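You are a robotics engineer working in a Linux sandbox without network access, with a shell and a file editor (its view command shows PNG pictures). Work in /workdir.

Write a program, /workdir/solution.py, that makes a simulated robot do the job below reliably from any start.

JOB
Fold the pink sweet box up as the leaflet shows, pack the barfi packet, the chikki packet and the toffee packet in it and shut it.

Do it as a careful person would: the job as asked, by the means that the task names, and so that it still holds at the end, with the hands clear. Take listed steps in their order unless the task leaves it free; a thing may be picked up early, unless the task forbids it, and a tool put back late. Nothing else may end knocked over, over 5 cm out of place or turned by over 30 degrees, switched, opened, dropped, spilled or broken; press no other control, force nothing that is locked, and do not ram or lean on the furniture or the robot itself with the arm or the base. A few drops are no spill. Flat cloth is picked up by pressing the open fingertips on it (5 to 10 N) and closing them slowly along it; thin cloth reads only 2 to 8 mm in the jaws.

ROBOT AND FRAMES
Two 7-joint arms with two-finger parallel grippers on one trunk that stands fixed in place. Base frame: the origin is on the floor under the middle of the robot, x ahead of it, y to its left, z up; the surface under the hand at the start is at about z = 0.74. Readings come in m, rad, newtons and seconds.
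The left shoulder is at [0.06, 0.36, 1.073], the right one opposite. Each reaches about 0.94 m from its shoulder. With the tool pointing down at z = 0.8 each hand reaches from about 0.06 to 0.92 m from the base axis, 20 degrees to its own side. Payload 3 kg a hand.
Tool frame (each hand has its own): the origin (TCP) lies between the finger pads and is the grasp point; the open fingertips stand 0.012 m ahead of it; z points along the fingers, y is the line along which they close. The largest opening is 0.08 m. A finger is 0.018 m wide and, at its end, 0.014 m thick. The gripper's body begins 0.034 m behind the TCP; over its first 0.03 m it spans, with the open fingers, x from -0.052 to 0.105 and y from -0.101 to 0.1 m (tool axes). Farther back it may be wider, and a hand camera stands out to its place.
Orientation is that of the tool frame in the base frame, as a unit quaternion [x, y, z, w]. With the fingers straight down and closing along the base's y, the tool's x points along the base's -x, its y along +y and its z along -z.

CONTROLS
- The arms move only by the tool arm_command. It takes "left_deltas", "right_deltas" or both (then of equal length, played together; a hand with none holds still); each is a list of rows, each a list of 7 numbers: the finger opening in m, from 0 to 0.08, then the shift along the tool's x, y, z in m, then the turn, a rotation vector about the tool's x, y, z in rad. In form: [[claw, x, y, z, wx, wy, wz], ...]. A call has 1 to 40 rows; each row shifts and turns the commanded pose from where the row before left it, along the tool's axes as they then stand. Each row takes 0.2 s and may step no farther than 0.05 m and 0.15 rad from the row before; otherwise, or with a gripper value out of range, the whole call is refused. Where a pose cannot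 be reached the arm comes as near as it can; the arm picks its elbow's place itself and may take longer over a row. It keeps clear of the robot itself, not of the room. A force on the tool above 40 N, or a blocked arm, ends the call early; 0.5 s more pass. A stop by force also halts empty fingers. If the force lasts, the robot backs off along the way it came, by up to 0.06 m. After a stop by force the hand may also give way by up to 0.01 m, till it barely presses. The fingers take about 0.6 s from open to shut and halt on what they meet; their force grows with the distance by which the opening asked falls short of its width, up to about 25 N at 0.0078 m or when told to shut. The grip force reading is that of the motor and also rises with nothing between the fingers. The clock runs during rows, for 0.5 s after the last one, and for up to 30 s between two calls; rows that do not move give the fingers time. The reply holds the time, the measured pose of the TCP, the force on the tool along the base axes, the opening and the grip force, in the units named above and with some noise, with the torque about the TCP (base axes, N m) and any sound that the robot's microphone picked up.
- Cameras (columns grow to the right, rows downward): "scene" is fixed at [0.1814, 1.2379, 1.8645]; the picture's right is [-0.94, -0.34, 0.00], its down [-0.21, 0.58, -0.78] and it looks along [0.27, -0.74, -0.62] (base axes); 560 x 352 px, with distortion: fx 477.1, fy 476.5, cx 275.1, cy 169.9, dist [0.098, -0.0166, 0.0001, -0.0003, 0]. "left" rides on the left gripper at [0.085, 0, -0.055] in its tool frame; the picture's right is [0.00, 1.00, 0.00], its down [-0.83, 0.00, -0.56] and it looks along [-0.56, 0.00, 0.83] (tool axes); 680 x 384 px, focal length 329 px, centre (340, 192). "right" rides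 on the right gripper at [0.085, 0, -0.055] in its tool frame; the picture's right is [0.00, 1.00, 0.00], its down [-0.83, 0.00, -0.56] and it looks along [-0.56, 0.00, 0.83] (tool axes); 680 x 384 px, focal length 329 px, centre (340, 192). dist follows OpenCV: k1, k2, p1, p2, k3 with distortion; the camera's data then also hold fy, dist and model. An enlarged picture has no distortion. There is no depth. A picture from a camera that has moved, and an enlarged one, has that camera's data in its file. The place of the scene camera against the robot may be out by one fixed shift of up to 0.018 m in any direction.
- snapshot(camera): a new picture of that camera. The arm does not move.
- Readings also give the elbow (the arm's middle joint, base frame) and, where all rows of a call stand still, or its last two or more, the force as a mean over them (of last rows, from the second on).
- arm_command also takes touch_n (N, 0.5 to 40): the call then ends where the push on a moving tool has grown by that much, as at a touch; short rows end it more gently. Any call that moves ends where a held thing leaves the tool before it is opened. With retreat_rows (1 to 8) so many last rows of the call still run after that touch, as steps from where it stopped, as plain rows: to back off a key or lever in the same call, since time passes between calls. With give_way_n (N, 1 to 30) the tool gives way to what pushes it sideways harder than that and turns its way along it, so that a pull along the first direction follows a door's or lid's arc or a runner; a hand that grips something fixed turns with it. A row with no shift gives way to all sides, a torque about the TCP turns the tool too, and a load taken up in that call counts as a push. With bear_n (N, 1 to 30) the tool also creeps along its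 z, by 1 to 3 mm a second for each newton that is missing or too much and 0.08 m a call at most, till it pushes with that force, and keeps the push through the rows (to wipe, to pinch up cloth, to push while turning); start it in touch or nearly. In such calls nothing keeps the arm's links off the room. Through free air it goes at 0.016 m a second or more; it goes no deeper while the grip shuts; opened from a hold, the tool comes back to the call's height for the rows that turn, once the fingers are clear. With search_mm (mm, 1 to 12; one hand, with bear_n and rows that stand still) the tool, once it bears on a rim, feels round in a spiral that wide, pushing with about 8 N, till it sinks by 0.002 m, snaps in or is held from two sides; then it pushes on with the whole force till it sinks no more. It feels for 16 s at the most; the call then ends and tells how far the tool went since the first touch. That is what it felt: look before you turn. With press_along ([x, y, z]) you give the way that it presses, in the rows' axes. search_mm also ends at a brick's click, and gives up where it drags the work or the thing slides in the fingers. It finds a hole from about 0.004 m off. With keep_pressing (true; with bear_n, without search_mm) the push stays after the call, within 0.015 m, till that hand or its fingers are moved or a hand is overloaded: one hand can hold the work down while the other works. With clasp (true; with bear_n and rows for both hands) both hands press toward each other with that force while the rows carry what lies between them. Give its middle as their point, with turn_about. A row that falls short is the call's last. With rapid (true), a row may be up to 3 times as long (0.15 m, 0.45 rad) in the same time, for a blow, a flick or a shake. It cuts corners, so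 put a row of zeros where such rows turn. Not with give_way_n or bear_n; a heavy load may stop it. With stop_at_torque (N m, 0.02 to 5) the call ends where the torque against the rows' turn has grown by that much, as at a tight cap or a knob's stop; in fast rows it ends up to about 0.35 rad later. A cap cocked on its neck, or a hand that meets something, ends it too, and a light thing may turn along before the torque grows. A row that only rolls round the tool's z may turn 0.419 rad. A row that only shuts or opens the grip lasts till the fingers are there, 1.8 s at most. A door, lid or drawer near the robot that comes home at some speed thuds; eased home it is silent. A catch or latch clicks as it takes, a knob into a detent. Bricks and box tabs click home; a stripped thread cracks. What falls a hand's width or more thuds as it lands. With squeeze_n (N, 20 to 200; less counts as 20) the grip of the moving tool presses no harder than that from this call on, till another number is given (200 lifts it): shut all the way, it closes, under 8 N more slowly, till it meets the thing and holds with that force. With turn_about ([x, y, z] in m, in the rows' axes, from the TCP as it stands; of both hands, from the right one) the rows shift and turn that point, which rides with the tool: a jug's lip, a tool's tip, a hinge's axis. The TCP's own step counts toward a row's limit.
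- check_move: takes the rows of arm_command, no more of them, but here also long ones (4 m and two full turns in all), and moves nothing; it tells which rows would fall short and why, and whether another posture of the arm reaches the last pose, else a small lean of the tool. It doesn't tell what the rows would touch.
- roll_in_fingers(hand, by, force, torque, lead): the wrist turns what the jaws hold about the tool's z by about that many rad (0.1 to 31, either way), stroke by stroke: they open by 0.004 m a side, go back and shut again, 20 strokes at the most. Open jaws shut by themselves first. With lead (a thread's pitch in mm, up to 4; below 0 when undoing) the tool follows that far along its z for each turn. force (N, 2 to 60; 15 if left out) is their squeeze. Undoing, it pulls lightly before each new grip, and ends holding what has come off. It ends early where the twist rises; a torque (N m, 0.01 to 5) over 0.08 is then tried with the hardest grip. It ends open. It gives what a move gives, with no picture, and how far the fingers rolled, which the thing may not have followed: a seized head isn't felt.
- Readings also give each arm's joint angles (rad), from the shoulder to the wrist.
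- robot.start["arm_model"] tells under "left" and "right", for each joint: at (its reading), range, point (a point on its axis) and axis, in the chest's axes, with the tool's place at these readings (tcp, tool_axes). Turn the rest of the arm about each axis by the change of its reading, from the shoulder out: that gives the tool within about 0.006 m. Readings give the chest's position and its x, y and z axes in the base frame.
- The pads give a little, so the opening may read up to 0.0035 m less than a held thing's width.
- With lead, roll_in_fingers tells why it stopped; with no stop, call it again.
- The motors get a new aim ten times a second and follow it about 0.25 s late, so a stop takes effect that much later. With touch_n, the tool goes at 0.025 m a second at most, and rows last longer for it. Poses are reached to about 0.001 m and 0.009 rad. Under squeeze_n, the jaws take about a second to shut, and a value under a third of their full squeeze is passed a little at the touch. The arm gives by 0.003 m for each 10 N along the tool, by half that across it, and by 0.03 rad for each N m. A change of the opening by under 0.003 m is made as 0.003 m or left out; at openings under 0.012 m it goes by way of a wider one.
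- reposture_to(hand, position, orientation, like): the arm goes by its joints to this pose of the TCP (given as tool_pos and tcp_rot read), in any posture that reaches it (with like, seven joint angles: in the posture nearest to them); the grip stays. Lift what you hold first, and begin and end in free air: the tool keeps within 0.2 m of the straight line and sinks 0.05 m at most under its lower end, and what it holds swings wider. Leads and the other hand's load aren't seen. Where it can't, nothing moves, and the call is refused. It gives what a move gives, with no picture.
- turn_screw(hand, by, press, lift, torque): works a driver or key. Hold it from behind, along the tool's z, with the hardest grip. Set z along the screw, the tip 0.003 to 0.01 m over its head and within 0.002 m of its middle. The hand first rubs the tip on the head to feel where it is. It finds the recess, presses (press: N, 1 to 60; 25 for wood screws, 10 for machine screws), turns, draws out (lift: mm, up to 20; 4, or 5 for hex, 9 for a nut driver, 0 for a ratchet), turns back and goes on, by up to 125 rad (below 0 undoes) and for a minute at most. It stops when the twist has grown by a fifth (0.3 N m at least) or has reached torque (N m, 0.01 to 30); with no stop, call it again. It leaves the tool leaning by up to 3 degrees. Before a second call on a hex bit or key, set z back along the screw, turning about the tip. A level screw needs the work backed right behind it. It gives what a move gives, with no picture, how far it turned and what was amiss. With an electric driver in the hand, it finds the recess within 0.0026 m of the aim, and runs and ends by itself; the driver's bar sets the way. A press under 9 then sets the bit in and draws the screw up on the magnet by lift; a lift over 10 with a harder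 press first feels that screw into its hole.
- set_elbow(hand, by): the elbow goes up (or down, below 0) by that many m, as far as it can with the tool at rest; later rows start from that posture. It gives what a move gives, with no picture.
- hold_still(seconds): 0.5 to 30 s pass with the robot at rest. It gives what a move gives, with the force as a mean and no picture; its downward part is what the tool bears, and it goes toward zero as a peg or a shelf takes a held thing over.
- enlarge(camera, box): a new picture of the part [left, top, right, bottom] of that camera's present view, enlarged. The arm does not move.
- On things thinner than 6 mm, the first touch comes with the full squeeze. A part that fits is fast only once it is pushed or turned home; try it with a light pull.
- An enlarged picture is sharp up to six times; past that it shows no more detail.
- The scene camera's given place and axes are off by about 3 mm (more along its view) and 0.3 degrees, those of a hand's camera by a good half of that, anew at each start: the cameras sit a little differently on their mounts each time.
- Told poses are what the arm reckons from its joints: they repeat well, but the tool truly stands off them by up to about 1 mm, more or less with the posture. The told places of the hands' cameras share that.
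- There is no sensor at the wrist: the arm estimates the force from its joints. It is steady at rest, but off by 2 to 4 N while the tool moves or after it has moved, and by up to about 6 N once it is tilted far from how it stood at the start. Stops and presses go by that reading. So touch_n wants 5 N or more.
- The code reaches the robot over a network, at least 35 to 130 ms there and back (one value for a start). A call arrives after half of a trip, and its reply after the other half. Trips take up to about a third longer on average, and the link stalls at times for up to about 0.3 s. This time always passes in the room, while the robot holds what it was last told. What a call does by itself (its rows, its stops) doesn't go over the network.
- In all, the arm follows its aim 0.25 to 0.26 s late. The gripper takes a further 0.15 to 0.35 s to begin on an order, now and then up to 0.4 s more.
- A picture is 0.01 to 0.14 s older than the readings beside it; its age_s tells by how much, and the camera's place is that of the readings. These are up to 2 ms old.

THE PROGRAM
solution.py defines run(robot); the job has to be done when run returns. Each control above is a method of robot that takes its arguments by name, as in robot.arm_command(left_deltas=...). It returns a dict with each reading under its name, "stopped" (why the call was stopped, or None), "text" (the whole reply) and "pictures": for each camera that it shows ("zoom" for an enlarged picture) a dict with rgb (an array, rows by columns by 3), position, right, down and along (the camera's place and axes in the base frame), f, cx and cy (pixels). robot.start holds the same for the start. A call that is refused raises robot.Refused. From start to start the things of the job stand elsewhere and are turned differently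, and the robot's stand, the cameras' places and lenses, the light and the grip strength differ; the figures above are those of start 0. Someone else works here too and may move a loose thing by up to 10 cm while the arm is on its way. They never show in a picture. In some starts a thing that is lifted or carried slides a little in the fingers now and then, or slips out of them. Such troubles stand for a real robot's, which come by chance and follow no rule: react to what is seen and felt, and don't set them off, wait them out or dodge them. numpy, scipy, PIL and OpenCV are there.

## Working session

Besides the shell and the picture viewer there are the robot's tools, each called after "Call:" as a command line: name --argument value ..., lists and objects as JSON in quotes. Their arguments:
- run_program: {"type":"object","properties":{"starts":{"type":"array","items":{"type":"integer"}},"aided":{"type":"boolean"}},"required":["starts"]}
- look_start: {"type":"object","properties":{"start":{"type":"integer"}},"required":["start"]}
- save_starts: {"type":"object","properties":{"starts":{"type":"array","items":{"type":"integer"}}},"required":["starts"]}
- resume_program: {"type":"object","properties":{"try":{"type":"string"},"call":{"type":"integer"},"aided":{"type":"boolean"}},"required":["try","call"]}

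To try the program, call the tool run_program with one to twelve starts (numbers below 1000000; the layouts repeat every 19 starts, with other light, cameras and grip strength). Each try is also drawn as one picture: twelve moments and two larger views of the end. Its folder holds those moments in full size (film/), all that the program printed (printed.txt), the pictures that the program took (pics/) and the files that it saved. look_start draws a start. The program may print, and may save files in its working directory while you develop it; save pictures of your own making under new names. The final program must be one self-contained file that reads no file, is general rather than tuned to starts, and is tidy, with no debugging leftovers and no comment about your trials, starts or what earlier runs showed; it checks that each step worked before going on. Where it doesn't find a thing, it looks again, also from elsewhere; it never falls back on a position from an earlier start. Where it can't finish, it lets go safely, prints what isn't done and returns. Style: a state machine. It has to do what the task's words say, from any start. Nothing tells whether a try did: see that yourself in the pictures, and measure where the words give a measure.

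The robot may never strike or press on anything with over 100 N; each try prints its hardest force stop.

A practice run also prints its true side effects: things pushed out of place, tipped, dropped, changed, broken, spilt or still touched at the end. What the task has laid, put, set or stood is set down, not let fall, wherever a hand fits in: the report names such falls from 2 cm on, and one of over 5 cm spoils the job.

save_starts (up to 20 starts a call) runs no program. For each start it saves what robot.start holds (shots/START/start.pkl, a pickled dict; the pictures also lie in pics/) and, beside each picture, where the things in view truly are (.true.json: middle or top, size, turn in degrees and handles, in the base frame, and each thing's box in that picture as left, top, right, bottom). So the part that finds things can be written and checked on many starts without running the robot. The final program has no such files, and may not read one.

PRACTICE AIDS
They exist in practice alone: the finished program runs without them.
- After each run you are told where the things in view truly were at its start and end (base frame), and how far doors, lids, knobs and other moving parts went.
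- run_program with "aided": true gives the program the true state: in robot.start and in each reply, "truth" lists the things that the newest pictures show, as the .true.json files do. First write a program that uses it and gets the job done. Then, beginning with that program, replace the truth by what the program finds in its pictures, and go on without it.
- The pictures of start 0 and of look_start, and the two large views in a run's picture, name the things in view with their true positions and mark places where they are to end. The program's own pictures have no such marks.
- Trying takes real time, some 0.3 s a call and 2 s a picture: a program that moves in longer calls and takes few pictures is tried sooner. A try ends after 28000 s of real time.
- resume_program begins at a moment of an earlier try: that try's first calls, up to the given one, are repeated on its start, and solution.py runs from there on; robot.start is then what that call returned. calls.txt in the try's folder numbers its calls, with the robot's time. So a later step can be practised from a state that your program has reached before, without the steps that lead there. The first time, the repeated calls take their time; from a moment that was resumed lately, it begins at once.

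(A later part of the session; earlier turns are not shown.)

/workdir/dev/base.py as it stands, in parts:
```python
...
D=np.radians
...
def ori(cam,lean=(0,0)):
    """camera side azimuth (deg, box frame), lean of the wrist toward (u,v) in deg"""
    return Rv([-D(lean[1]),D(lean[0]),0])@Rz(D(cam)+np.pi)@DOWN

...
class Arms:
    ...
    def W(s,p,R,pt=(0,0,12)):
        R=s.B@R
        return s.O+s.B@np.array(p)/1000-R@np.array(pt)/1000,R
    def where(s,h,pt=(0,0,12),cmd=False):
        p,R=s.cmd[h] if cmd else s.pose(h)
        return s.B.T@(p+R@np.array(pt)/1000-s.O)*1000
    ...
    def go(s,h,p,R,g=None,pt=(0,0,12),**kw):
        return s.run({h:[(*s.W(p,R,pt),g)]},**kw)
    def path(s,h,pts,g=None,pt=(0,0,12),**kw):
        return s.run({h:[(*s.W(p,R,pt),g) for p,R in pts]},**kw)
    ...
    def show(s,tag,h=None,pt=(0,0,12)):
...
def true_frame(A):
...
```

Call:
resume_program --try "012_start0" --call 20 --aided true

```text
start 0: the program ran to its end; ended at 167 s after 42 calls; force stops 0; side effects: sweet box is still touched; sweet box back is still touched; sweet box lid is still touched; picture: runs/013_start0/film.png
truly, at the start (base frame, m): pink sweet box middle [0.569, 0.142, 0.741], turned -101.0 degrees; barfi packet middle [0.665, -0.184, 0.758], turned 156.0 degrees; pink sweet box inside top [0.573, 0.141, 0.743], turned -101.0 degrees; chikki packet middle [0.631, -0.262, 0.758], turned 156.0 degrees; toffee packet middle [0.596, -0.34, 0.758], turned 156.0 degrees; pink sweet box back wall middle [0.657, 0.125, 0.741], turned to -0.0 degrees (shut 90.0, open 0.0); pink sweet box left back ear middle [0.677, 0.237, 0.741], turned to 0.0 degrees (shut 90.0, open 0.0); pink sweet box left outer wall middle [0.593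, 0.269, 0.741], turned to -0.0 degrees (shut 90.0, open 0.0); pink sweet box lid middle [0.744, 0.109, 0.741], turned to -0.0 degrees (shut 90.0, open 0.0); pink sweet box left lid wing middle [0.763, 0.215, 0.741], turned to 0.0 degrees (shut 90.0, open 0.0); pink sweet box left wall top middle [0.6, 0.307, 0.741], turned to 0.0 degrees (shut 90.0, open 0.0); pink sweet box front wall middle [0.481, 0.158, 0.741], turned to 0.0 degrees (shut 90.0, open 0.0); pink sweet box right back ear middle [0.635, 0.014, 0.741], turned to 0.0 degrees (shut 90.0, open 0.0); pink sweet box left front ear middle [0.504, 0.27, 0.741], turned to -0.0 degrees (shut 90.0, open 0.0); pink sweet box left inner wall middle [0.607, 0.344, 0.741], turned to 0.0 degrees (shut 90.0, open 0.0); pink sweet box right outer wall middle [0.545, 0.015, 0.741], turned to -0.0 degrees (shut 90.0, open 0.0)
truly, at the end (base frame, m): pink sweet box middle [0.608, 0.133, 0.742], turned -104.0 degrees; barfi packet middle [0.665, -0.184, 0.758], turned 156.0 degrees; pink sweet box inside top [0.612, 0.132, 0.743], turned -104.0 degrees; toffee packet middle [0.596, -0.34, 0.758], turned 156.0 degrees; pink sweet box right back ear middle [0.665, 0.001, 0.742], turned to 0.1 degrees (shut 90.0, open 0.0); pink sweet box back wall middle [0.695, 0.111, 0.741], turned to -0.0 degrees (shut 90.0, open 0.0); pink sweet box right lid wing middle [0.753, -0.016, 0.742], turned to 0.1 degrees (shut 90.0, open 0.0); pink sweet box lid middle [0.78, 0.089, 0.741], turned to 0.0 degrees (shut 90.0, open 0.0); pink sweet box right outer wall middle [0.576, 0.008, 0.742], turned to 0.5 degrees (shut 90.0, open 0.0); pink sweet box front wall middle [0.551, 0.148, 0.776], turned to 80.8 degrees (shut 90.0, open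 0.0); pink sweet box left front ear middle [0.573, 0.259, 0.774], turned to -13.8 degrees (shut 90.0, open 0.0); pink sweet box tuck flap middle [0.862, 0.068, 0.742], turned to 0.0 degrees (shut 90.0, open 0.0); pink sweet box left back ear middle [0.722, 0.222, 0.742], turned to 0.0 degrees (shut 90.0, open 0.0); pink sweet box right inner wall middle [0.557, -0.066, 0.742], turned to 0.0 degrees (shut 90.0, open 0.0); pink sweet box left lid wing middle [0.807, 0.194, 0.742], turned to 0.0 degrees (shut 90.0, open 0.0); pink sweet box left outer wall middle [0.64, 0.258, 0.742], turned to 0.1 degrees (shut 90.0, open 0.0)
truly, parts that move: pink sweet box back wall turns from 90 (shut) to 0 (open) degrees: -0 at the start, -0 to 2 on the way, -0 at the end; pink sweet box left back ear turns from 90 (shut) to 0 (open) degrees: 0 at the start, 0 to 0 on the way, 0 at the end; pink sweet box left outer wall turns from 90 (shut) to 0 (open) degrees: -0 at the start, -0 to 0.1 on the way, 0.1 at the end; pink sweet box lid turns from 90 (shut) to 0 (open) degrees: -0 at the start, -0 to -0 on the way, 0 at the end; pink sweet box left lid wing turns from 90 (shut) to 0 (open) degrees: 0 at the start, 0 to 0 on the way, 0 at the end; pink sweet box left wall top turns from 90 (shut) to 0 (open) degrees: 0 at the start, 0 to 0 on the way, -0 at the end; pink sweet box front wall turns from 90 (shut) to 0 (open) degrees: 0 at the start, 0 to 147.9 on the way, 80.8 at the end; pink sweet box right back ear turns from 90 (shut) to 0 (open) degrees: 0 at the start, 0 to 0.1 on the way, 0.1 at the end
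```

```bash
cd /workdir; d=$(ls -d runs/* | tail -1); cat $d/log.txt
```

```text
frame 0.5734 0.1422 -11.32 10
under t=26.8 l [-121.8   50.2    7.8] F[ 1.3 -0.7  0.4] g0.0 e[0 0 0] F=17.5 box[0 0 2] -11 0
push t=30.8 l [-56.8  50.1  59.7] F[-3.1  0.5 -1.2] g0.0 e[0 0 0] B=0.6 F=87.7 box[1 0 2] -11 1
off t=33.4 l [-135.6   50.2   85.1] F[1.2 1.8 0.5] g0.0 e[0 0 0] F=42.2 box[1 0 2] -11 0
wait t=36.9 F=42.2 box[1 0 2] -11 0
push t=41.4 l [-55.9  49.6  60.3] F[-2.8  2.7  0.2] g0.0 e[0 0 0] F=89.0 box[1 0 2] -11 0
off t=44.0 l [-135.1   49.5   84.8] F[-0.4 -0.6  0.5] g0.0 e[0 0 0] F=44.6 box[1 0 2] -11 0
wait t=47.6 F=44.6 box[1 0 2] -11 0
push t=52.1 l [-56.1  50.1  60.1] F[-1.7  2.2  0.5] g0.0 e[0 0 0] F=89.0 box[1 0 2] -11 0
dwell t=77.7 l [-56.   50.   60.2] F[-1.2  2.3  0.1] g0.0 e[0 0 0] F=89.0 box[1 0 2] -11 0
off t=80.2 l [-134.7   49.8   84.8] F[1.6 2.1 0.8] g0.0 e[0 0 0] F=51.3 box[1 0 2] -11 0
wait t=83.8 F=51.3 box[1 0 2] -11 0
push t=88.7 l [-44.9  49.7  59.2] F[-2.7  1.   1.7] g0.0 e[0 0 0] F=99.6 box[1 0 1] -11 0
hold t=91.4 r [130.5 -64.6   4.9] F[-4.3 -3.3 20.1] g79.8 e[0 0 0] F=67.2 box[35 -2  2] -14 0
push120 t=94.2 l [-24.2  49.7  54.4] F[-2.3  2.   6.2] g0.0 e[0 0 0] F=85.1 box[35 -2  1] -14 0
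off t=98.7 l [-134.4   49.8   84.2] F[0.2 1.4 0.1] g0.0 e[0 0 0] F=53.3 box[36 -2  2] -14 0
wait t=102.3 F=53.3 box[36 -2  2] -14 0
push t=107.2 l [-45.2  49.   63.2] F[-6.7  2.9 13.8] g0.0 e[0 0 0] F=63.0 box[36 -2  1] -14 0
push140 t=112.0 l [-7.4 48.8 40.3] F[-2.  -0.   6.9] g0.0 e[0 0 0] F=105.1 box[36 -2  1] -14 0
off t=117.3 l [-133.9   49.8   84.5] F[0.7 1.1 0.5] g0.0 e[0 0 0] F=56.5 box[36 -2  2] -14 0
wait t=120.9 F=56.5 box[36 -2  2] -14 0
push t=125.8 l [-44.   50.   59.4] F[-0.6  0.7  2. ] g0.0 e[0 0 0] F=67.8 box[36 -2  2] -14 0
push160 t=132.6 l [ 4.1 49.6 23.5] F[-1.   1.1  9.1] g0.0 e[0 0 0] F=134.1 box[36 -2  1] -14 0
off t=138.5 l [-133.8   49.6   84.3] F[-0.1  1.3  1.9] g0.0 e[0 0 0] F=68.6 ro=0.6 box[36 -2  2] -14 0
wait t=142.1 F=68.6 ro=0.6 box[36 -2  2] -14 0
push t=147.0 l [-43.7  48.9  58.5] F[1.5 0.  0.8] g0.0 e[0 0 0] F=68.6 ro=0.6 box[36 -2  2] -14 0
push178 t=155.6 l [10.3 48.9 15.7] F[-6.4  1.4 31.5] g0.0 e[ 0 -1  0] F=147.9 lfe=-28.2 rfe=-28.2 box[36 -2  1] -14 0
off t=162.1 l [-133.9   50.    84.1] F[ 1.9  0.9 -1.2] g0.0 e[0 0 0] F=80.8 lfe=-13.8 rfe=-13.8 ro=0.5 box[36 -2  2] -14 0
wait t=165.7 F=80.8 lfe=-13.8 rfe=-13.8 ro=0.5 box[36 -2  2] -14 0
```

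```bash
cd /workdir; cat > dev/p1.py <<'EOF'
def run(robot):
    A=Arms(robot); true_frame(A)
    RH=ori(-90,(0,-15)); v=50
    A.cmd['right']=A.W((71,-56,-6),ori(-89.4,(0,-15)))
    R,pad,g=ori(90,(8,0)),(0,13.5,12),0
    z=1
    def arc(a,r,phi=0): return (-54-r*np.cos(D(a))-1.3*np.sin(D(a)),v,z+r*np.sin(D(a))),ori(90,(phi,0))
    A.path('left',[arc(30,90,0),((-135,v,8),ori(90))],pt=pad)
    A.path('left',[((-122,v,8),ori(90))],pt=pad,step=0.004);A.show('under','left',pad)
    def off():
        p=A.where('left',pad)
        A.path('left',[((p[0]-25,v,p[2]+20),ori(90)),((p[0]-40,v,85),ori(90)),((-135,v,85),ori(90))],pt=pad,step=0.01);A.show('off','left',pad)
        A.go('left',(-135,v,20),ori(90),pt=pad)
    for n in (0,5,10,30,60,120):
        A.path('left',[arc(a,60,0) for a in range(20,101,5)],pt=pad,step=0.008);A.show(f'push{n}','left',pad)
        while n>0:
            A.last=robot.hold_still(seconds=min(n,30)); n-=30
        off()
    for k in range(4):
        A.last=robot.hold_still(seconds=30);A.show('free')
EOF
cat dev/base.py dev/p1.py > solution.py
```

```text
(no output)
```

Call:
resume_program --try "012_start0" --call 20 --aided true

```text
start 0: the program ran to its end; ended at 430 s after 33 calls; force stops 0; side effects: sweet box is still touched; sweet box back is still touched; sweet box lid is still touched; picture: runs/014_start0/film.png
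truly, at the start (base frame, m): pink sweet box middle [0.569, 0.142, 0.741], turned -101.0 degrees; barfi packet middle [0.665, -0.184, 0.758], turned 156.0 degrees; pink sweet box inside top [0.573, 0.141, 0.743], turned -101.0 degrees; chikki packet middle [0.631, -0.262, 0.758], turned 156.0 degrees; toffee packet middle [0.596, -0.34, 0.758], turned 156.0 degrees; pink sweet box back wall middle [0.657, 0.125, 0.741], turned to -0.0 degrees (shut 90.0, open 0.0); pink sweet box left back ear middle [0.677, 0.237, 0.741], turned to 0.0 degrees (shut 90.0, open 0.0); pink sweet box left outer wall middle [0.593, 0.269, 0.741], turned to -0.0 degrees (shut 90.0, open 0.0); pink sweet box lid middle [0.744, 0.109, 0.741], turned to -0.0 degrees (shut 90.0, open 0.0); pink sweet box left lid wing middle [0.763, 0.215, 0.741], turned to 0.0 degrees (shut 90.0, open 0.0); pink sweet box left wall top middle [0.6, 0.307, 0.741], turned to 0.0 degrees (shut 90.0, open 0.0); pink sweet box front wall middle [0.481, 0.158, 0.741], turned to 0.0 degrees (shut 90.0, open 0.0); pink sweet box right back ear middle [0.635, 0.014, 0.741], turned to 0.0 degrees (shut 90.0, open 0.0); pink sweet box left front ear middle [0.504, 0.27, 0.741], turned to -0.0 degrees (shut 90.0, open 0.0); pink sweet box left inner wall middle [0.607, 0.344, 0.741], turned to 0.0 degrees (shut 90.0, open 0.0); pink sweet box right outer wall middle [0.545, 0.015, 0.741], turned to -0.0 degrees (shut 90.0, open 0.0)
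truly, at the end (base frame, m): pink sweet box middle [0.574, 0.143, 0.742], turned -101.0 degrees; barfi packet middle [0.665, -0.184, 0.758], turned 156.0 degrees; pink sweet box inside top [0.578, 0.142, 0.743], turned -101.0 degrees; pink sweet box right back ear middle [0.637, 0.014, 0.742], turned to 0.1 degrees (shut 90.0, open 0.0); pink sweet box back wall middle [0.662, 0.125, 0.741], turned to -0.0 degrees (shut 90.0, open 0.0); pink sweet box front wall middle [0.502, 0.157, 0.771], turned to 58.2 degrees (shut 90.0, open 0.0); pink sweet box left front ear middle [0.526, 0.268, 0.77], turned to -0.0 degrees (shut 90.0, open 0.0); pink sweet box right outer wall middle [0.548, 0.016, 0.742], turned to 0.2 degrees (shut 90.0, open 0.0); pink sweet box right lid wing middle [0.726, 0.001, 0.742], turned to 0.0 degrees (shut 90.0, open 0.0); pink sweet box lid middle [0.748, 0.108, 0.741], turned to 0.0 degrees (shut 90.0, open 0.0); pink sweet box right front ear middle [0.481, 0.045, 0.77], turned to 0.0 degrees (shut 90.0, open 0.0); pink sweet box left outer wall middle [0.599, 0.269, 0.742], turned to -0.0 degrees (shut 90.0, open 0.0); pink sweet box left back ear middle [0.682, 0.237, 0.742], turned to 0.0 degrees (shut 90.0, open 0.0); pink sweet box left wall top middle [0.607, 0.307, 0.742], turned to 0.0 degrees (shut 90.0, open 0.0); pink sweet box left lid wing middle [0.768, 0.214, 0.742], turned to 0.0 degrees (shut 90.0, open 0.0); pink sweet box tuck flap middle [0.83, 0.091, 0.742], turned to -0.0 degrees (shut 90.0, open 0.0)
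truly, parts that move: pink sweet box back wall turns from 90 (shut) to 0 (open) degrees: -0 at the start, -0 to 0.2 on the way, -0 at the end; pink sweet box left back ear turns from 90 (shut) to 0 (open) degrees: 0 at the start, 0 to 0 on the way, 0 at the end; pink sweet box left outer wall turns from 90 (shut) to 0 (open) degrees: -0 at the start, -0 to -0 on the way, -0 at the end; pink sweet box lid turns from 90 (shut) to 0 (open) degrees: -0 at the start, -0 to -0 on the way, 0 at the end; pink sweet box left lid wing turns from 90 (shut) to 0 (open) degrees: 0 at the start, 0 to 0 on the way, 0 at the end; pink sweet box left wall top turns from 90 (shut) to 0 (open) degrees: 0 at the start, 0 to 0 on the way, 0 at the end; pink sweet box front wall turns from 90 (shut) to 0 (open) degrees: 0 at the start, 0 to 100.3 on the way, 58.2 at the end; pink sweet box right back ear turns from 90 (shut) to 0 (open) degrees: 0 at the start, 0 to 0.1 on the way, 0.1 at the end
```

```bash
cd /workdir; d=$(ls -d runs/* | tail -1); cat $d/log.txt
```

```text
frame 0.5736 0.1423 -11.36 13
under t=27.0 l [-122.2   50.4    8.3] F[1.  0.4 0.1] g0.0 e[0 0 0] F=17.5 box[-1  0  2] -11 0
push0 t=31.3 l [-45.5  50.2  58.7] F[-2.6 -0.8 -0.1] g0.0 e[0 0 0] F=99.3 box[0 0 2] -11 0
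off t=34.1 l [-134.6   49.7   84.9] F[1.2 1.8 0.2] g0.0 e[0 0 0] F=47.9 box[0 0 2] -11 0
push5 t=39.6 l [-44.8  49.8  60. ] F[-2.5  1.9  0.3] g0.0 e[0 0 0] F=99.9 box[0 0 1] -11 0
off t=48.2 l [-134.3   50.3   84.6] F[ 0.6 -0.3 -0.9] g0.0 e[0 0 0] F=56.7 box[0 0 2] -11 0
push10 t=53.7 l [-44.6  49.6  60. ] F[-2.1  0.5  0.1] g0.0 e[0 0 0] F=100.3 box[0 0 1] -11 0
off t=67.2 l [-134.4   50.2   85.4] F[0.9 0.9 0.1] g0.0 e[0 0 0] F=58.2 box[0 0 2] -11 0
push30 t=72.7 l [-45.3  49.9  60.4] F[-1.3  1.5  2.8] g0.0 e[0 0 0] F=99.6 box[0 0 1] -11 0
off t=106.1 l [-135.    49.6   85.1] F[ 2.2  0.  -0.4] g0.0 e[0 0 0] F=58.2 box[0 0 2] -11 0
push60 t=111.6 l [-44.7  49.3  59.9] F[-2.6  0.6  1.3] g0.0 e[0 0 0] F=100.1 box[0 0 1] -11 0
off t=175.7 l [-135.2   49.4   84.6] F[0.4 1.8 0.9] g0.0 e[0 0 0] F=58.2 box[0 0 2] -11 0
push120 t=181.2 l [-44.7  50.   59.8] F[-2.1  1.5  0.9] g0.0 e[0 0 0] F=100.1 box[0 0 1] -11 0
off t=306.2 l [-135.3   49.8   84.9] F[ 1.   0.8 -0.8] g0.0 e[0 0 0] F=58.2 box[0 0 2] -11 0
free t=337.8 F=58.2 box[0 0 2] -11 0
free t=368.4 F=58.2 box[0 1 2] -11 0
free t=399.0 F=58.2 box[0 1 2] -11 0
free t=429.5 F=58.2 box[0 1 2] -11 0
```

```bash
cd /workdir; cat > dev/lay.py <<'EOF'
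import cv2,numpy as np,pickle
def project(c,P):
    d=P-c['position'];z=d@c['along'];x=(d@c['right'])/z;y=(d@c['down'])/z
    if 'dist' in c:
        k1,k2,p1,p2,k3=c['dist'];r2=x*x+y*y;f=1+k1*r2+k2*r2*r2+k3*r2**3
        f=np.where(r2>1.2,50,f)
        x,y=x*f+2*p1*x*y+p2*(r2+2*x*x),y*f+p1*(r2+2*y*y)+2*p2*x*y
    return c['f']*x+c['cx']-.5,c.get('fy',c['f'])*y+c['cy']-.5,z
s=0.0035
xs=np.arange(1.1,0.25,-s);ys=np.arange(0.6,-0.6,-s)
P=np.stack([*np.meshgrid(xs,ys,indexing='ij'),np.full((len(xs),len(ys)),0.742)],-1)
T=[]
for i in range(19):
    st=pickle.load(open(f'shots/{i}/start.pkl','rb'));c=st['pictures']['scene']
    u,v,z=project(c,P)
    w=cv2.remap(c['rgb'][...,::-1].copy(),u.astype('f4'),v.astype('f4'),cv2.INTER_LINEAR)
    for x in (0.4,0.6,0.8,1.0): cv2.line(w,(0,int((1.1-x)/s)),(999,int((1.1-x)/s)),(255,255,0),1)
    for y in (-0.2,0,0.2): cv2.line(w,(int((0.6-y)/s),0),(int((0.6-y)/s),999),(255,255,0),1)
    cv2.putText(w,str(i),(3,20),0,0.7,(0,255,255),2);T.append(w)
T.append(T[0]*0)
cv2.imwrite('pics/m.png',np.vstack([np.hstack(T[r*4:r*4+4]) for r in range(5)]))
EOF
python3 dev/lay.py
```

```text
(no output)
```

View /workdir/pics/m.png

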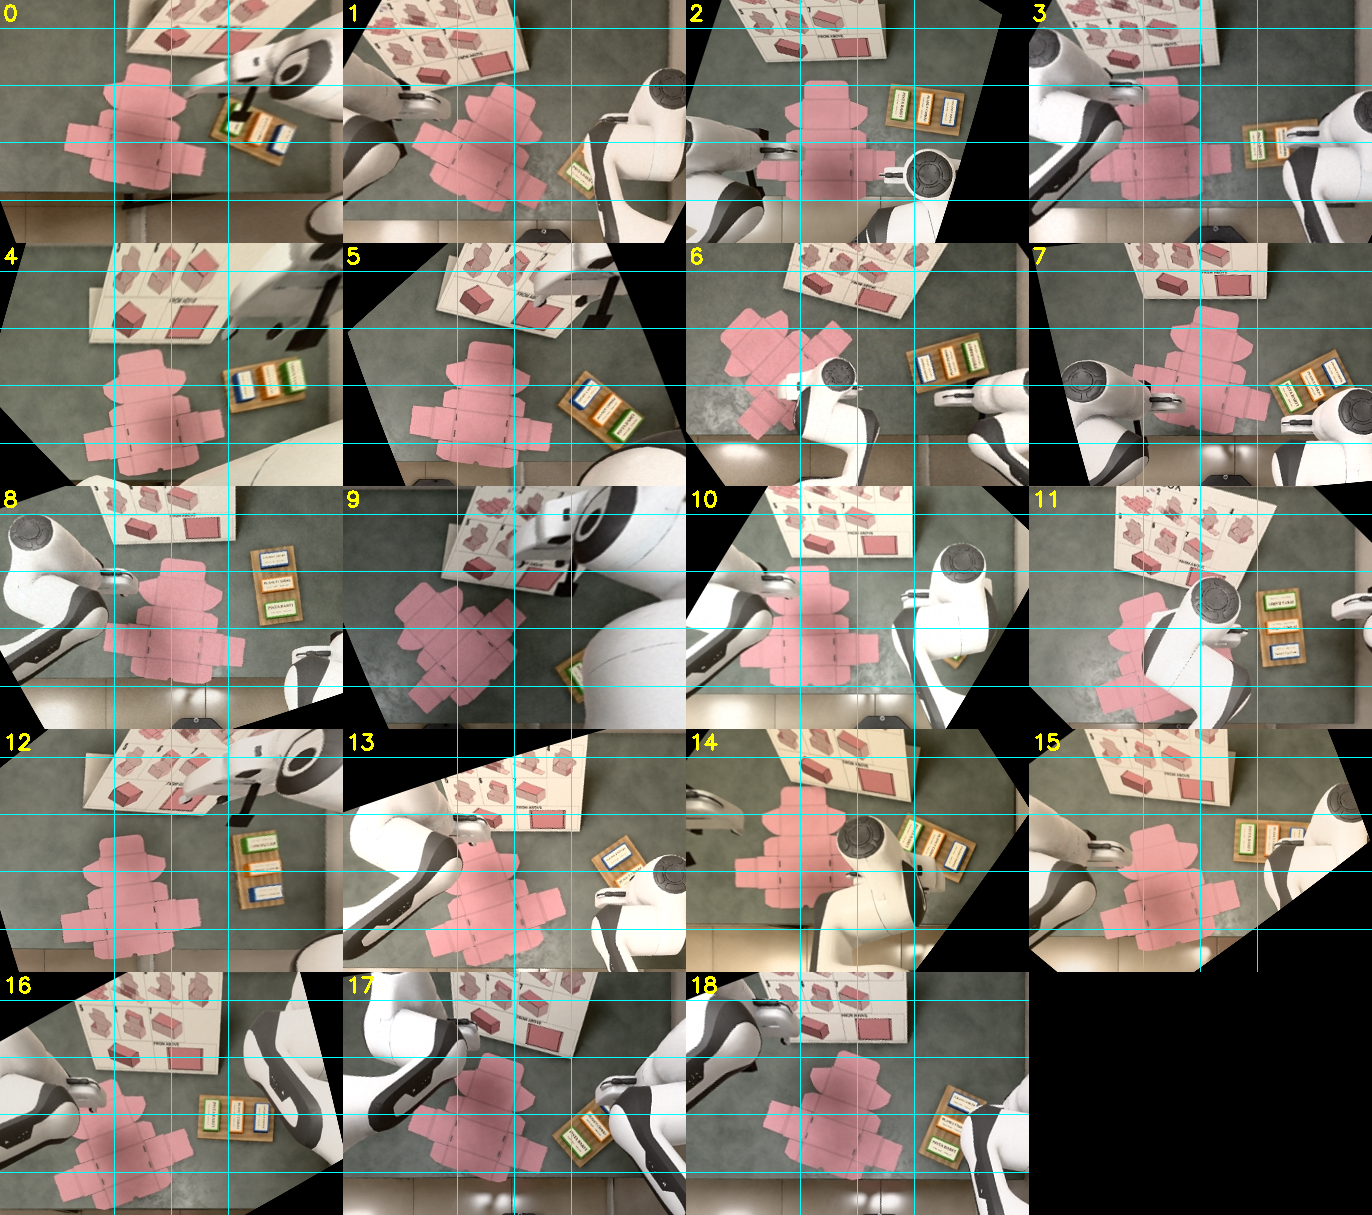

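```bash
cd /workdir; sed -n 20,36p runs/014_start0/calls.txt | tr '\n' ';'; cat > dev/p1.py <<'EOF'
def run(robot):
    A=Arms(robot); true_frame(A); v=55
    pad=(0,-13.5,12); z=1; A.show('start')
    def arc(a,r,phi=0): return (-54-r*np.cos(D(a))+1.3*np.sin(D(a)),v,z+r*np.sin(D(a))+1.3*np.cos(D(a))),ori(90,(phi,0))
    A.path('left',[((-140,v,90),ori(90)),arc(80,90),arc(70,58)],pt=pad)
    for low in (48,38,28,18,8,0):
        for dw in (0,8):
            A.path('left',[arc(a,58,0) for a in range(68,low-1,-5)],pt=pad,step=0.008);A.show(f'push{low}','left',pad)
            if dw: A.last=robot.hold_still(seconds=dw)
            A.path('left',[arc(a,58,0) for a in range(low,69,10)],pt=pad,step=0.008);A.show(f'  rel dw{dw}')
EOF
cat dev/base.py dev/p1.py > solution.py
```

```text
20 24.3 s arm_command;21 25.6 s arm_command;22 27.0 s arm_command;23 31.3 s arm_command;24 34.1 s arm_command;25 35.1 s arm_command;26 39.6 s arm_command;27 45.2 s hold_still;28 48.2 s arm_command;29 49.1 s arm_command;30 53.7 s arm_command;31 64.2 s hold_still;32 67.2 s arm_command;33 68.2 s arm_command;34 72.7 s arm_command;35 103.3 s hold_still;36 106.1 s arm_command;
```

Call:
resume_program --try "014_start0" --call 33 --aided true

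```text
start 0: the program ran to its end; ended at 182 s after 31 calls; force stops 0; side effects: sweet box is still touched; sweet box back is still touched; sweet box lid is still touched; picture: runs/015_start0/film.png
truly, at the start (base frame, m): pink sweet box middle [0.569, 0.142, 0.741], turned -101.0 degrees; barfi packet middle [0.665, -0.184, 0.758], turned 156.0 degrees; pink sweet box inside top [0.573, 0.141, 0.743], turned -101.0 degrees; chikki packet middle [0.631, -0.262, 0.758], turned 156.0 degrees; toffee packet middle [0.596, -0.34, 0.758], turned 156.0 degrees; pink sweet box back wall middle [0.657, 0.125, 0.741], turned to -0.0 degrees (shut 90.0, open 0.0); pink sweet box left back ear middle [0.677, 0.237, 0.741], turned to 0.0 degrees (shut 90.0, open 0.0); pink sweet box left outer wall middle [0.593, 0.269, 0.741], turned to -0.0 degrees (shut 90.0, open 0.0); pink sweet box lid middle [0.744, 0.109, 0.741], turned to -0.0 degrees (shut 90.0, open 0.0); pink sweet box left lid wing middle [0.763, 0.215, 0.741], turned to 0.0 degrees (shut 90.0, open 0.0); pink sweet box left wall top middle [0.6, 0.307, 0.741], turned to 0.0 degrees (shut 90.0, open 0.0); pink sweet box front wall middle [0.481, 0.158, 0.741], turned to 0.0 degrees (shut 90.0, open 0.0); pink sweet box right back ear middle [0.635, 0.014, 0.741], turned to 0.0 degrees (shut 90.0, open 0.0); pink sweet box left front ear middle [0.504, 0.27, 0.741], turned to -0.0 degrees (shut 90.0, open 0.0); pink sweet box left inner wall middle [0.607, 0.344, 0.741], turned to 0.0 degrees (shut 90.0, open 0.0); pink sweet box right outer wall middle [0.545, 0.015, 0.741], turned to -0.0 degrees (shut 90.0, open 0.0)
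truly, at the end (base frame, m): pink sweet box middle [0.573, 0.142, 0.742], turned -101.0 degrees; pink sweet box inside top [0.577, 0.141, 0.743], turned -101.0 degrees; pink sweet box right back ear middle [0.637, 0.013, 0.742], turned to 0.1 degrees (shut 90.0, open 0.0); pink sweet box back wall middle [0.661, 0.125, 0.741], turned to -0.0 degrees (shut 90.0, open 0.0); pink sweet box front wall middle [0.487, 0.159, 0.751], turned to 16.5 degrees (shut 90.0, open 0.0); pink sweet box left front ear middle [0.511, 0.271, 0.751], turned to 0.0 degrees (shut 90.0, open 0.0); pink sweet box right outer wall middle [0.548, 0.016, 0.742], turned to 0.2 degrees (shut 90.0, open 0.0); pink sweet box right lid wing middle [0.726, 0.001, 0.742], turned to 0.0 degrees (shut 90.0, open 0.0); pink sweet box left outer wall middle [0.599, 0.269, 0.742], turned to 0.0 degrees (shut 90.0, open 0.0); pink sweet box lid middle [0.747, 0.108, 0.741], turned to 0.0 degrees (shut 90.0, open 0.0); pink sweet box left wall top middle [0.606, 0.307, 0.742], turned to -0.0 degrees (shut 90.0, open 0.0); pink sweet box right front ear middle [0.466, 0.048, 0.751], turned to 0.0 degrees (shut 90.0, open 0.0); pink sweet box left back ear middle [0.682, 0.237, 0.742], turned to 0.0 degrees (shut 90.0, open 0.0); pink sweet box left inner wall middle [0.614, 0.344, 0.742], turned to -0.0 degrees (shut 90.0, open 0.0); pink sweet box left lid wing middle [0.768, 0.214, 0.742], turned to 0.0 degrees (shut 90.0, open 0.0); pink sweet box tuck flap middle [0.83, 0.091, 0.742], turned to -0.0 degrees (shut 90.0, open 0.0)
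truly, parts that move: pink sweet box back wall turns from 90 (shut) to 0 (open) degrees: -0 at the start, -0 to 0.2 on the way, -0 at the end; pink sweet box left back ear turns from 90 (shut) to 0 (open) degrees: 0 at the start, 0 to 0 on the way, 0 at the end; pink sweet box left outer wall turns from 90 (shut) to 0 (open) degrees: -0 at the start, -0 to -0 on the way, 0 at the end; pink sweet box lid turns from 90 (shut) to 0 (open) degrees: -0 at the start, -0 to -0 on the way, 0 at the end; pink sweet box left lid wing turns from 90 (shut) to 0 (open) degrees: 0 at the start, 0 to 0 on the way, 0 at the end; pink sweet box left wall top turns from 90 (shut) to 0 (open) degrees: 0 at the start, 0 to 0 on the way, -0 at the end; pink sweet box front wall turns from 90 (shut) to 0 (open) degrees: 0 at the start, 0 to 100.3 on the way, 16.5 at the end; pink sweet box right back ear turns from 90 (shut) to 0 (open) degrees: 0 at the start, 0 to 0.1 on the way, 0.1 at the end
```

```bash
cd /workdir; d=$(ls -d runs/* | tail -1); cut -c1-110 $d/log.txt
```

```text
frame 0.5737 0.1423 -11.36 13
start t=68.2 F=58.2 box[0 0 2] -11 0
push48 t=71.3 l [-91.5  55.4  44.3] F[0.6 0.5 1.2] g0.0 e[0 0 0] F=47.3 box[0 0 2] -11 0
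  rel dw0 t=72.9 F=47.3 box[0 0 2] -11 0
push48 t=74.4 l [-91.7  55.3  44.5] F[ 1.3  1.4 -0.3] g0.0 e[0 0 0] F=47.3 box[0 0 2] -11 0
  rel dw8 t=84.5 F=47.0 box[0 0 2] -11 0
push38 t=86.5 l [-99.1  55.7  37.5] F[1.9 2.  0.5] g0.0 e[0 0 0] F=37.1 box[0 0 1] -11 0
  rel dw0 t=88.5 F=46.2 box[0 0 2] -11 0
push38 t=90.4 l [-98.9  55.1  37.7] F[1.2 2.1 0.9] g0.0 e[0 0 0] F=37.2 box[0 0 2] -11 0
  rel dw8 t=101.0 F=46.2 box[0 0 2] -11 0
push28 t=103.5 l [-105.1   55.1   29.3] F[-0.8  2.3  3.4] g0.0 e[0 0 0] F=27.0 box[0 0 1] -11 0
  rel dw0 t=105.8 F=44.8 box[0 0 2] -11 0
push28 t=108.2 l [-104.7   55.1   29.2] F[1.9 2.4 2.9] g0.0 e[0 0 0] F=27.1 box[0 0 1] -11 0
  rel dw8 t=119.1 F=41.9 box[0 0 2] -11 0
push18 t=121.9 l [-109.2   55.1   20.1] F[0.8 1.  0.9] g0.0 e[0 0 0] F=16.9 box[0 0 1] -11 0
  rel dw0 t=124.7 F=35.6 box[0 0 2] -11 0
push18 t=127.4 l [-109.9   54.8   19.6] F[2.1 0.5 2.3] g0.0 e[0 0 0] F=16.4 box[0 0 1] -11 0
  rel dw8 t=138.8 F=31.3 box[-1  0  2] -11 0
push8 t=141.9 l [-112.4   54.8   10.5] F[1.5 0.  1.9] g0.0 e[0 0 0] F=7.0 box[-1  0  1] -11 0
  rel dw0 t=145.1 F=25.4 box[-1  0  2] -11 0
push8 t=148.3 l [-112.8   55.2   10.6] F[1.8 1.1 1.9] g0.0 e[0 0 0] F=7.1 box[-1  0  1] -11 0
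  rel dw8 t=160.0 F=21.8 box[-1  0  2] -11 0
push0 t=163.4 l [-113.9   55.1    5.6] F[0.8 2.3 2.5] g0.0 e[0 0 0] F=2.2 box[-1  0  1] -11 0
  rel dw0 t=166.5 F=19.2 box[-1  0  2] -11 0
push0 t=170.1 l [-113.4   55.4    5.4] F[-0.1  1.3  0.8] g0.0 e[0 0 0] F=2.1 box[-1  0  1] -11 0
  rel dw8 t=181.8 F=16.5 box[-1  0  2] -11 0
```

```bash
cd /workdir; ls; ls dev runs; cat dev/base.py; cat dev/p1.py
```

```text
dev
pics
runs
shots
solution.py
start0
dev:
base.py
geo.py
lay.py
mont.py
p1.py

runs:
002_start0
003_start0
004_start0
005_start0
006_start0
007_start0
008_start0
009_start0
010_start0
011_start0
012_start0
013_start0
014_start0
015_start0
import numpy as np, cv2, json, pickle
from scipy.spatial.transform import Rotation as Rot

def Rq(q): return Rot.from_quat(q).as_matrix()
def Rz(a): return Rot.from_rotvec([0,0,a]).as_matrix()
def Rv(v): return Rot.from_rotvec(v).as_matrix()
DOWN=np.diag([-1.,1.,-1.])
D=np.radians
LOG=open('log.txt','w')
def log(*a):
    print(*a,file=LOG); LOG.flush()
def unit(v):
    v=np.array(v,float); return v/np.linalg.norm(v)
def ori(cam,lean=(0,0)):
    """camera side azimuth (deg, box frame), lean of the wrist toward (u,v) in deg"""
    return Rv([-D(lean[1]),D(lean[0]),0])@Rz(D(cam)+np.pi)@DOWN

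SHORT={'front wall':'F','back wall':'B','lid':'L','tuck flap':'T','left front ear':'lfe','left back ear':'lbe','right front ear':'rfe','right back ear':'rbe',
'left outer wall':'lo','left wall top':'lt','left inner wall':'li','right outer wall':'ro','right wall top':'rt','right inner wall':'ri','left lid wing':'lw','right lid wing':'rw'}
class Arms:
    def __init__(s,robot):
        s.r=robot; s.last=robot.start
        s.cmd={}; s.grip={}
        s.O=np.array([0,0,0.74]); s.B=np.eye(3)
        for h in ('left','right'):
            s.cmd[h]=s.pose(h); s.grip[h]=float(np.clip(s.last[h+'_gripper_width'],0,0.08))
    def pose(s,h):
        return np.array(s.last[h+'_tool_pos']),Rq(s.last[h+'_tcp_rot'])
    def setbox(s,x,y,yaw): s.O=np.array([x,y,0.74]); s.B=Rz(D(yaw))
    def W(s,p,R,pt=(0,0,12)):
        R=s.B@R
        return s.O+s.B@np.array(p)/1000-R@np.array(pt)/1000,R
    def where(s,h,pt=(0,0,12),cmd=False):
        p,R=s.cmd[h] if cmd else s.pose(h)
        return s.B.T@(p+R@np.array(pt)/1000-s.O)*1000
    def run(s,paths,step=0.04,ang=0.13,**kw):
        """paths: hand -> list of (p,R,g) world; equal length"""
        rows={h:[] for h in paths}; cur={h:s.cmd[h] for h in paths}; gs=dict(s.grip)
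        for i in range(len(next(iter(paths.values())))):
            n=1
            for h in paths:
                p,R,g=paths[h][i]; p0,R0=cur[h]
                n=max(n,int(np.ceil(np.linalg.norm(p-p0)/step-1e-6)),int(np.ceil(Rot.from_matrix(R0.T@R).magnitude()/ang)))
            for h in paths:
                p,R,g=paths[h][i]; p0,R0=cur[h]
                if g is not None: gs[h]=g
                rv=Rot.from_matrix(R0.T@R).as_rotvec();Rc=R0
                for k in range(n):
                    rows[h].append([float(x) for x in (gs[h],*(Rc.T@((p-p0)/n)),*(rv/n))]); Rc=Rc@Rv(rv/n)
                cur[h]=(p,R)
        N=len(next(iter(rows.values())))
        for k in range(0,N,40):
            s.last=s.r.arm_command(**{h+'_deltas':rows[h][k:k+40] for h in rows},**kw)
            for ln in s.last['text'].split('\n'):
                if not ln.startswith(('t:','left_','right_','chest','left joints','right joints','stops so far')): log('  >>',ln[:330])
            if s.last['stopped']: break
        s.grip=gs
        for h in paths: s.cmd[h]=cur[h] if not (s.last['stopped'] or 'bear_n' in kw or 'out of reach' in s.last['text']) else s.pose(h)
        return s.last
    def go(s,h,p,R,g=None,pt=(0,0,12),**kw):
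        return s.run({h:[(*s.W(p,R,pt),g)]},**kw)
    def path(s,h,pts,g=None,pt=(0,0,12),**kw):
        return s.run({h:[(*s.W(p,R,pt),g) for p,R in pts]},**kw)
    def angles(s):
        return {SHORT[t['name'][15:]]:t['now'] for t in s.last.get('truth',[]) if 'now' in t}
    def show(s,tag,h=None,pt=(0,0,12)):
        o=f"{tag} t={s.last['t']:.1f}"
        for k in ([h] if h else []):
            o+=f" {k[0]} {np.round(s.where(k,pt),1)} F{np.round(s.B.T@np.array(s.last[k+'_force']),1)} g{s.last[k+'_gripper_width']*1000:.1f} e{np.round(np.degrees(s.B.T@Rot.from_matrix(s.pose(k)[1]@s.cmd[k][1].T).as_rotvec())).astype(int)}"
        o+=' '+' '.join(f'{k}={v:.1f}' for k,v in sorted(s.angles().items()) if abs(v)>0.4)
        for t in s.last.get('truth',[]):
            if t['name']=='pink sweet box': o+=f" box{np.round(s.B.T@(np.array(t['centre'])-s.O)*1000).astype(int)} {t['yaw']+90:.0f} {t['tilt']}"
        for k in s.last:
            if 'sound' in k or 'heard' in k: o+=f' {k}:{s.last[k]}'
        log(o)
    def snap(s,cam):
        r=s.r.snapshot(camera=cam)
        if 'truth' in r: s.last['truth']=r['truth']
        return r
    def zoom(s,cam,p,half=0.2,c=None):
        c=c or s.r.start['pictures'][cam]
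        d=s.O+s.B@np.array(p)/1000-c['position'];z=d@c['along']
        x,y=c['f']*(d@c['right'])/z+c['cx'],c['f']*(d@c['down'])/z+c['cy']
        w=c['f']*half/z;h=w*0.63
        r=s.r.enlarge(camera=cam,box=[max(0,x-w),max(0,y-h),min(559,x+w),min(351,y+h)])
        if 'truth' in r: s.last['truth']=r['truth']
        return r
def true_frame(A):
    T={t['name'][15:]:t for t in A.last['truth'] if t['name'].startswith('pink')}
    M={'':(0,0),'back wall':(54,0),'front wall':(-54,0),'left outer wall':(0,93.3),'right outer wall':(0,-93.3)}
    ang=A.angles()
    flat=lambda *k: all(abs(ang.get(x,9))<3 for x in k)
    if flat('B'): M.update({'lid':(125,0),'left back ear':(90,90),'right back ear':(90,-90)})
    if flat('B','L'): M.update({'tuck flap':(229.7,0),'left lid wing':(175.8,82.2),'right lid wing':(175.8,-82.2)})
    if flat('F'): M.update({'left front ear':(-90,90),'right front ear':(-90,-90)})
    if flat('lo'): M.update({'left wall top':(0,164.2),'left inner wall':(0,171.1)})
    if flat('ro'): M.update({'right wall top':(0,-164.2),'right inner wall':(0,-171.1)})
    a=np.array([complex(*M[k])/1000 for k in M if k in T]);b=np.array([complex(*T[k].get('pivot',T[k]['centre'])[:2]) for k in M if k in T])
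    r=((b-b.mean())*np.conj(a-a.mean())).sum();r/=abs(r);o=b.mean()-r*a.mean()
    A.setbox(o.real,o.imag,np.degrees(np.angle(r)))
    log('frame',round(o.real,4),round(o.imag,4),round(np.degrees(np.angle(r)),2),len(a))
def run(robot):
    A=Arms(robot); true_frame(A); v=55
    pad=(0,-13.5,12); z=1; A.show('start')
    def arc(a,r,phi=0): return (-54-r*np.cos(D(a))+1.3*np.sin(D(a)),v,z+r*np.sin(D(a))+1.3*np.cos(D(a))),ori(90,(phi,0))
    A.path('left',[((-140,v,90),ori(90)),arc(80,90),arc(70,58)],pt=pad)
    for low in (48,38,28,18,8,0):
        for dw in (0,8):
            A.path('left',[arc(a,58,0) for a in range(68,low-1,-5)],pt=pad,step=0.008);A.show(f'push{low}','left',pad)
            if dw: A.last=robot.hold_still(seconds=dw)
            A.path('left',[arc(a,58,0) for a in range(low,69,10)],pt=pad,step=0.008);A.show(f'  rel dw{dw}')
```

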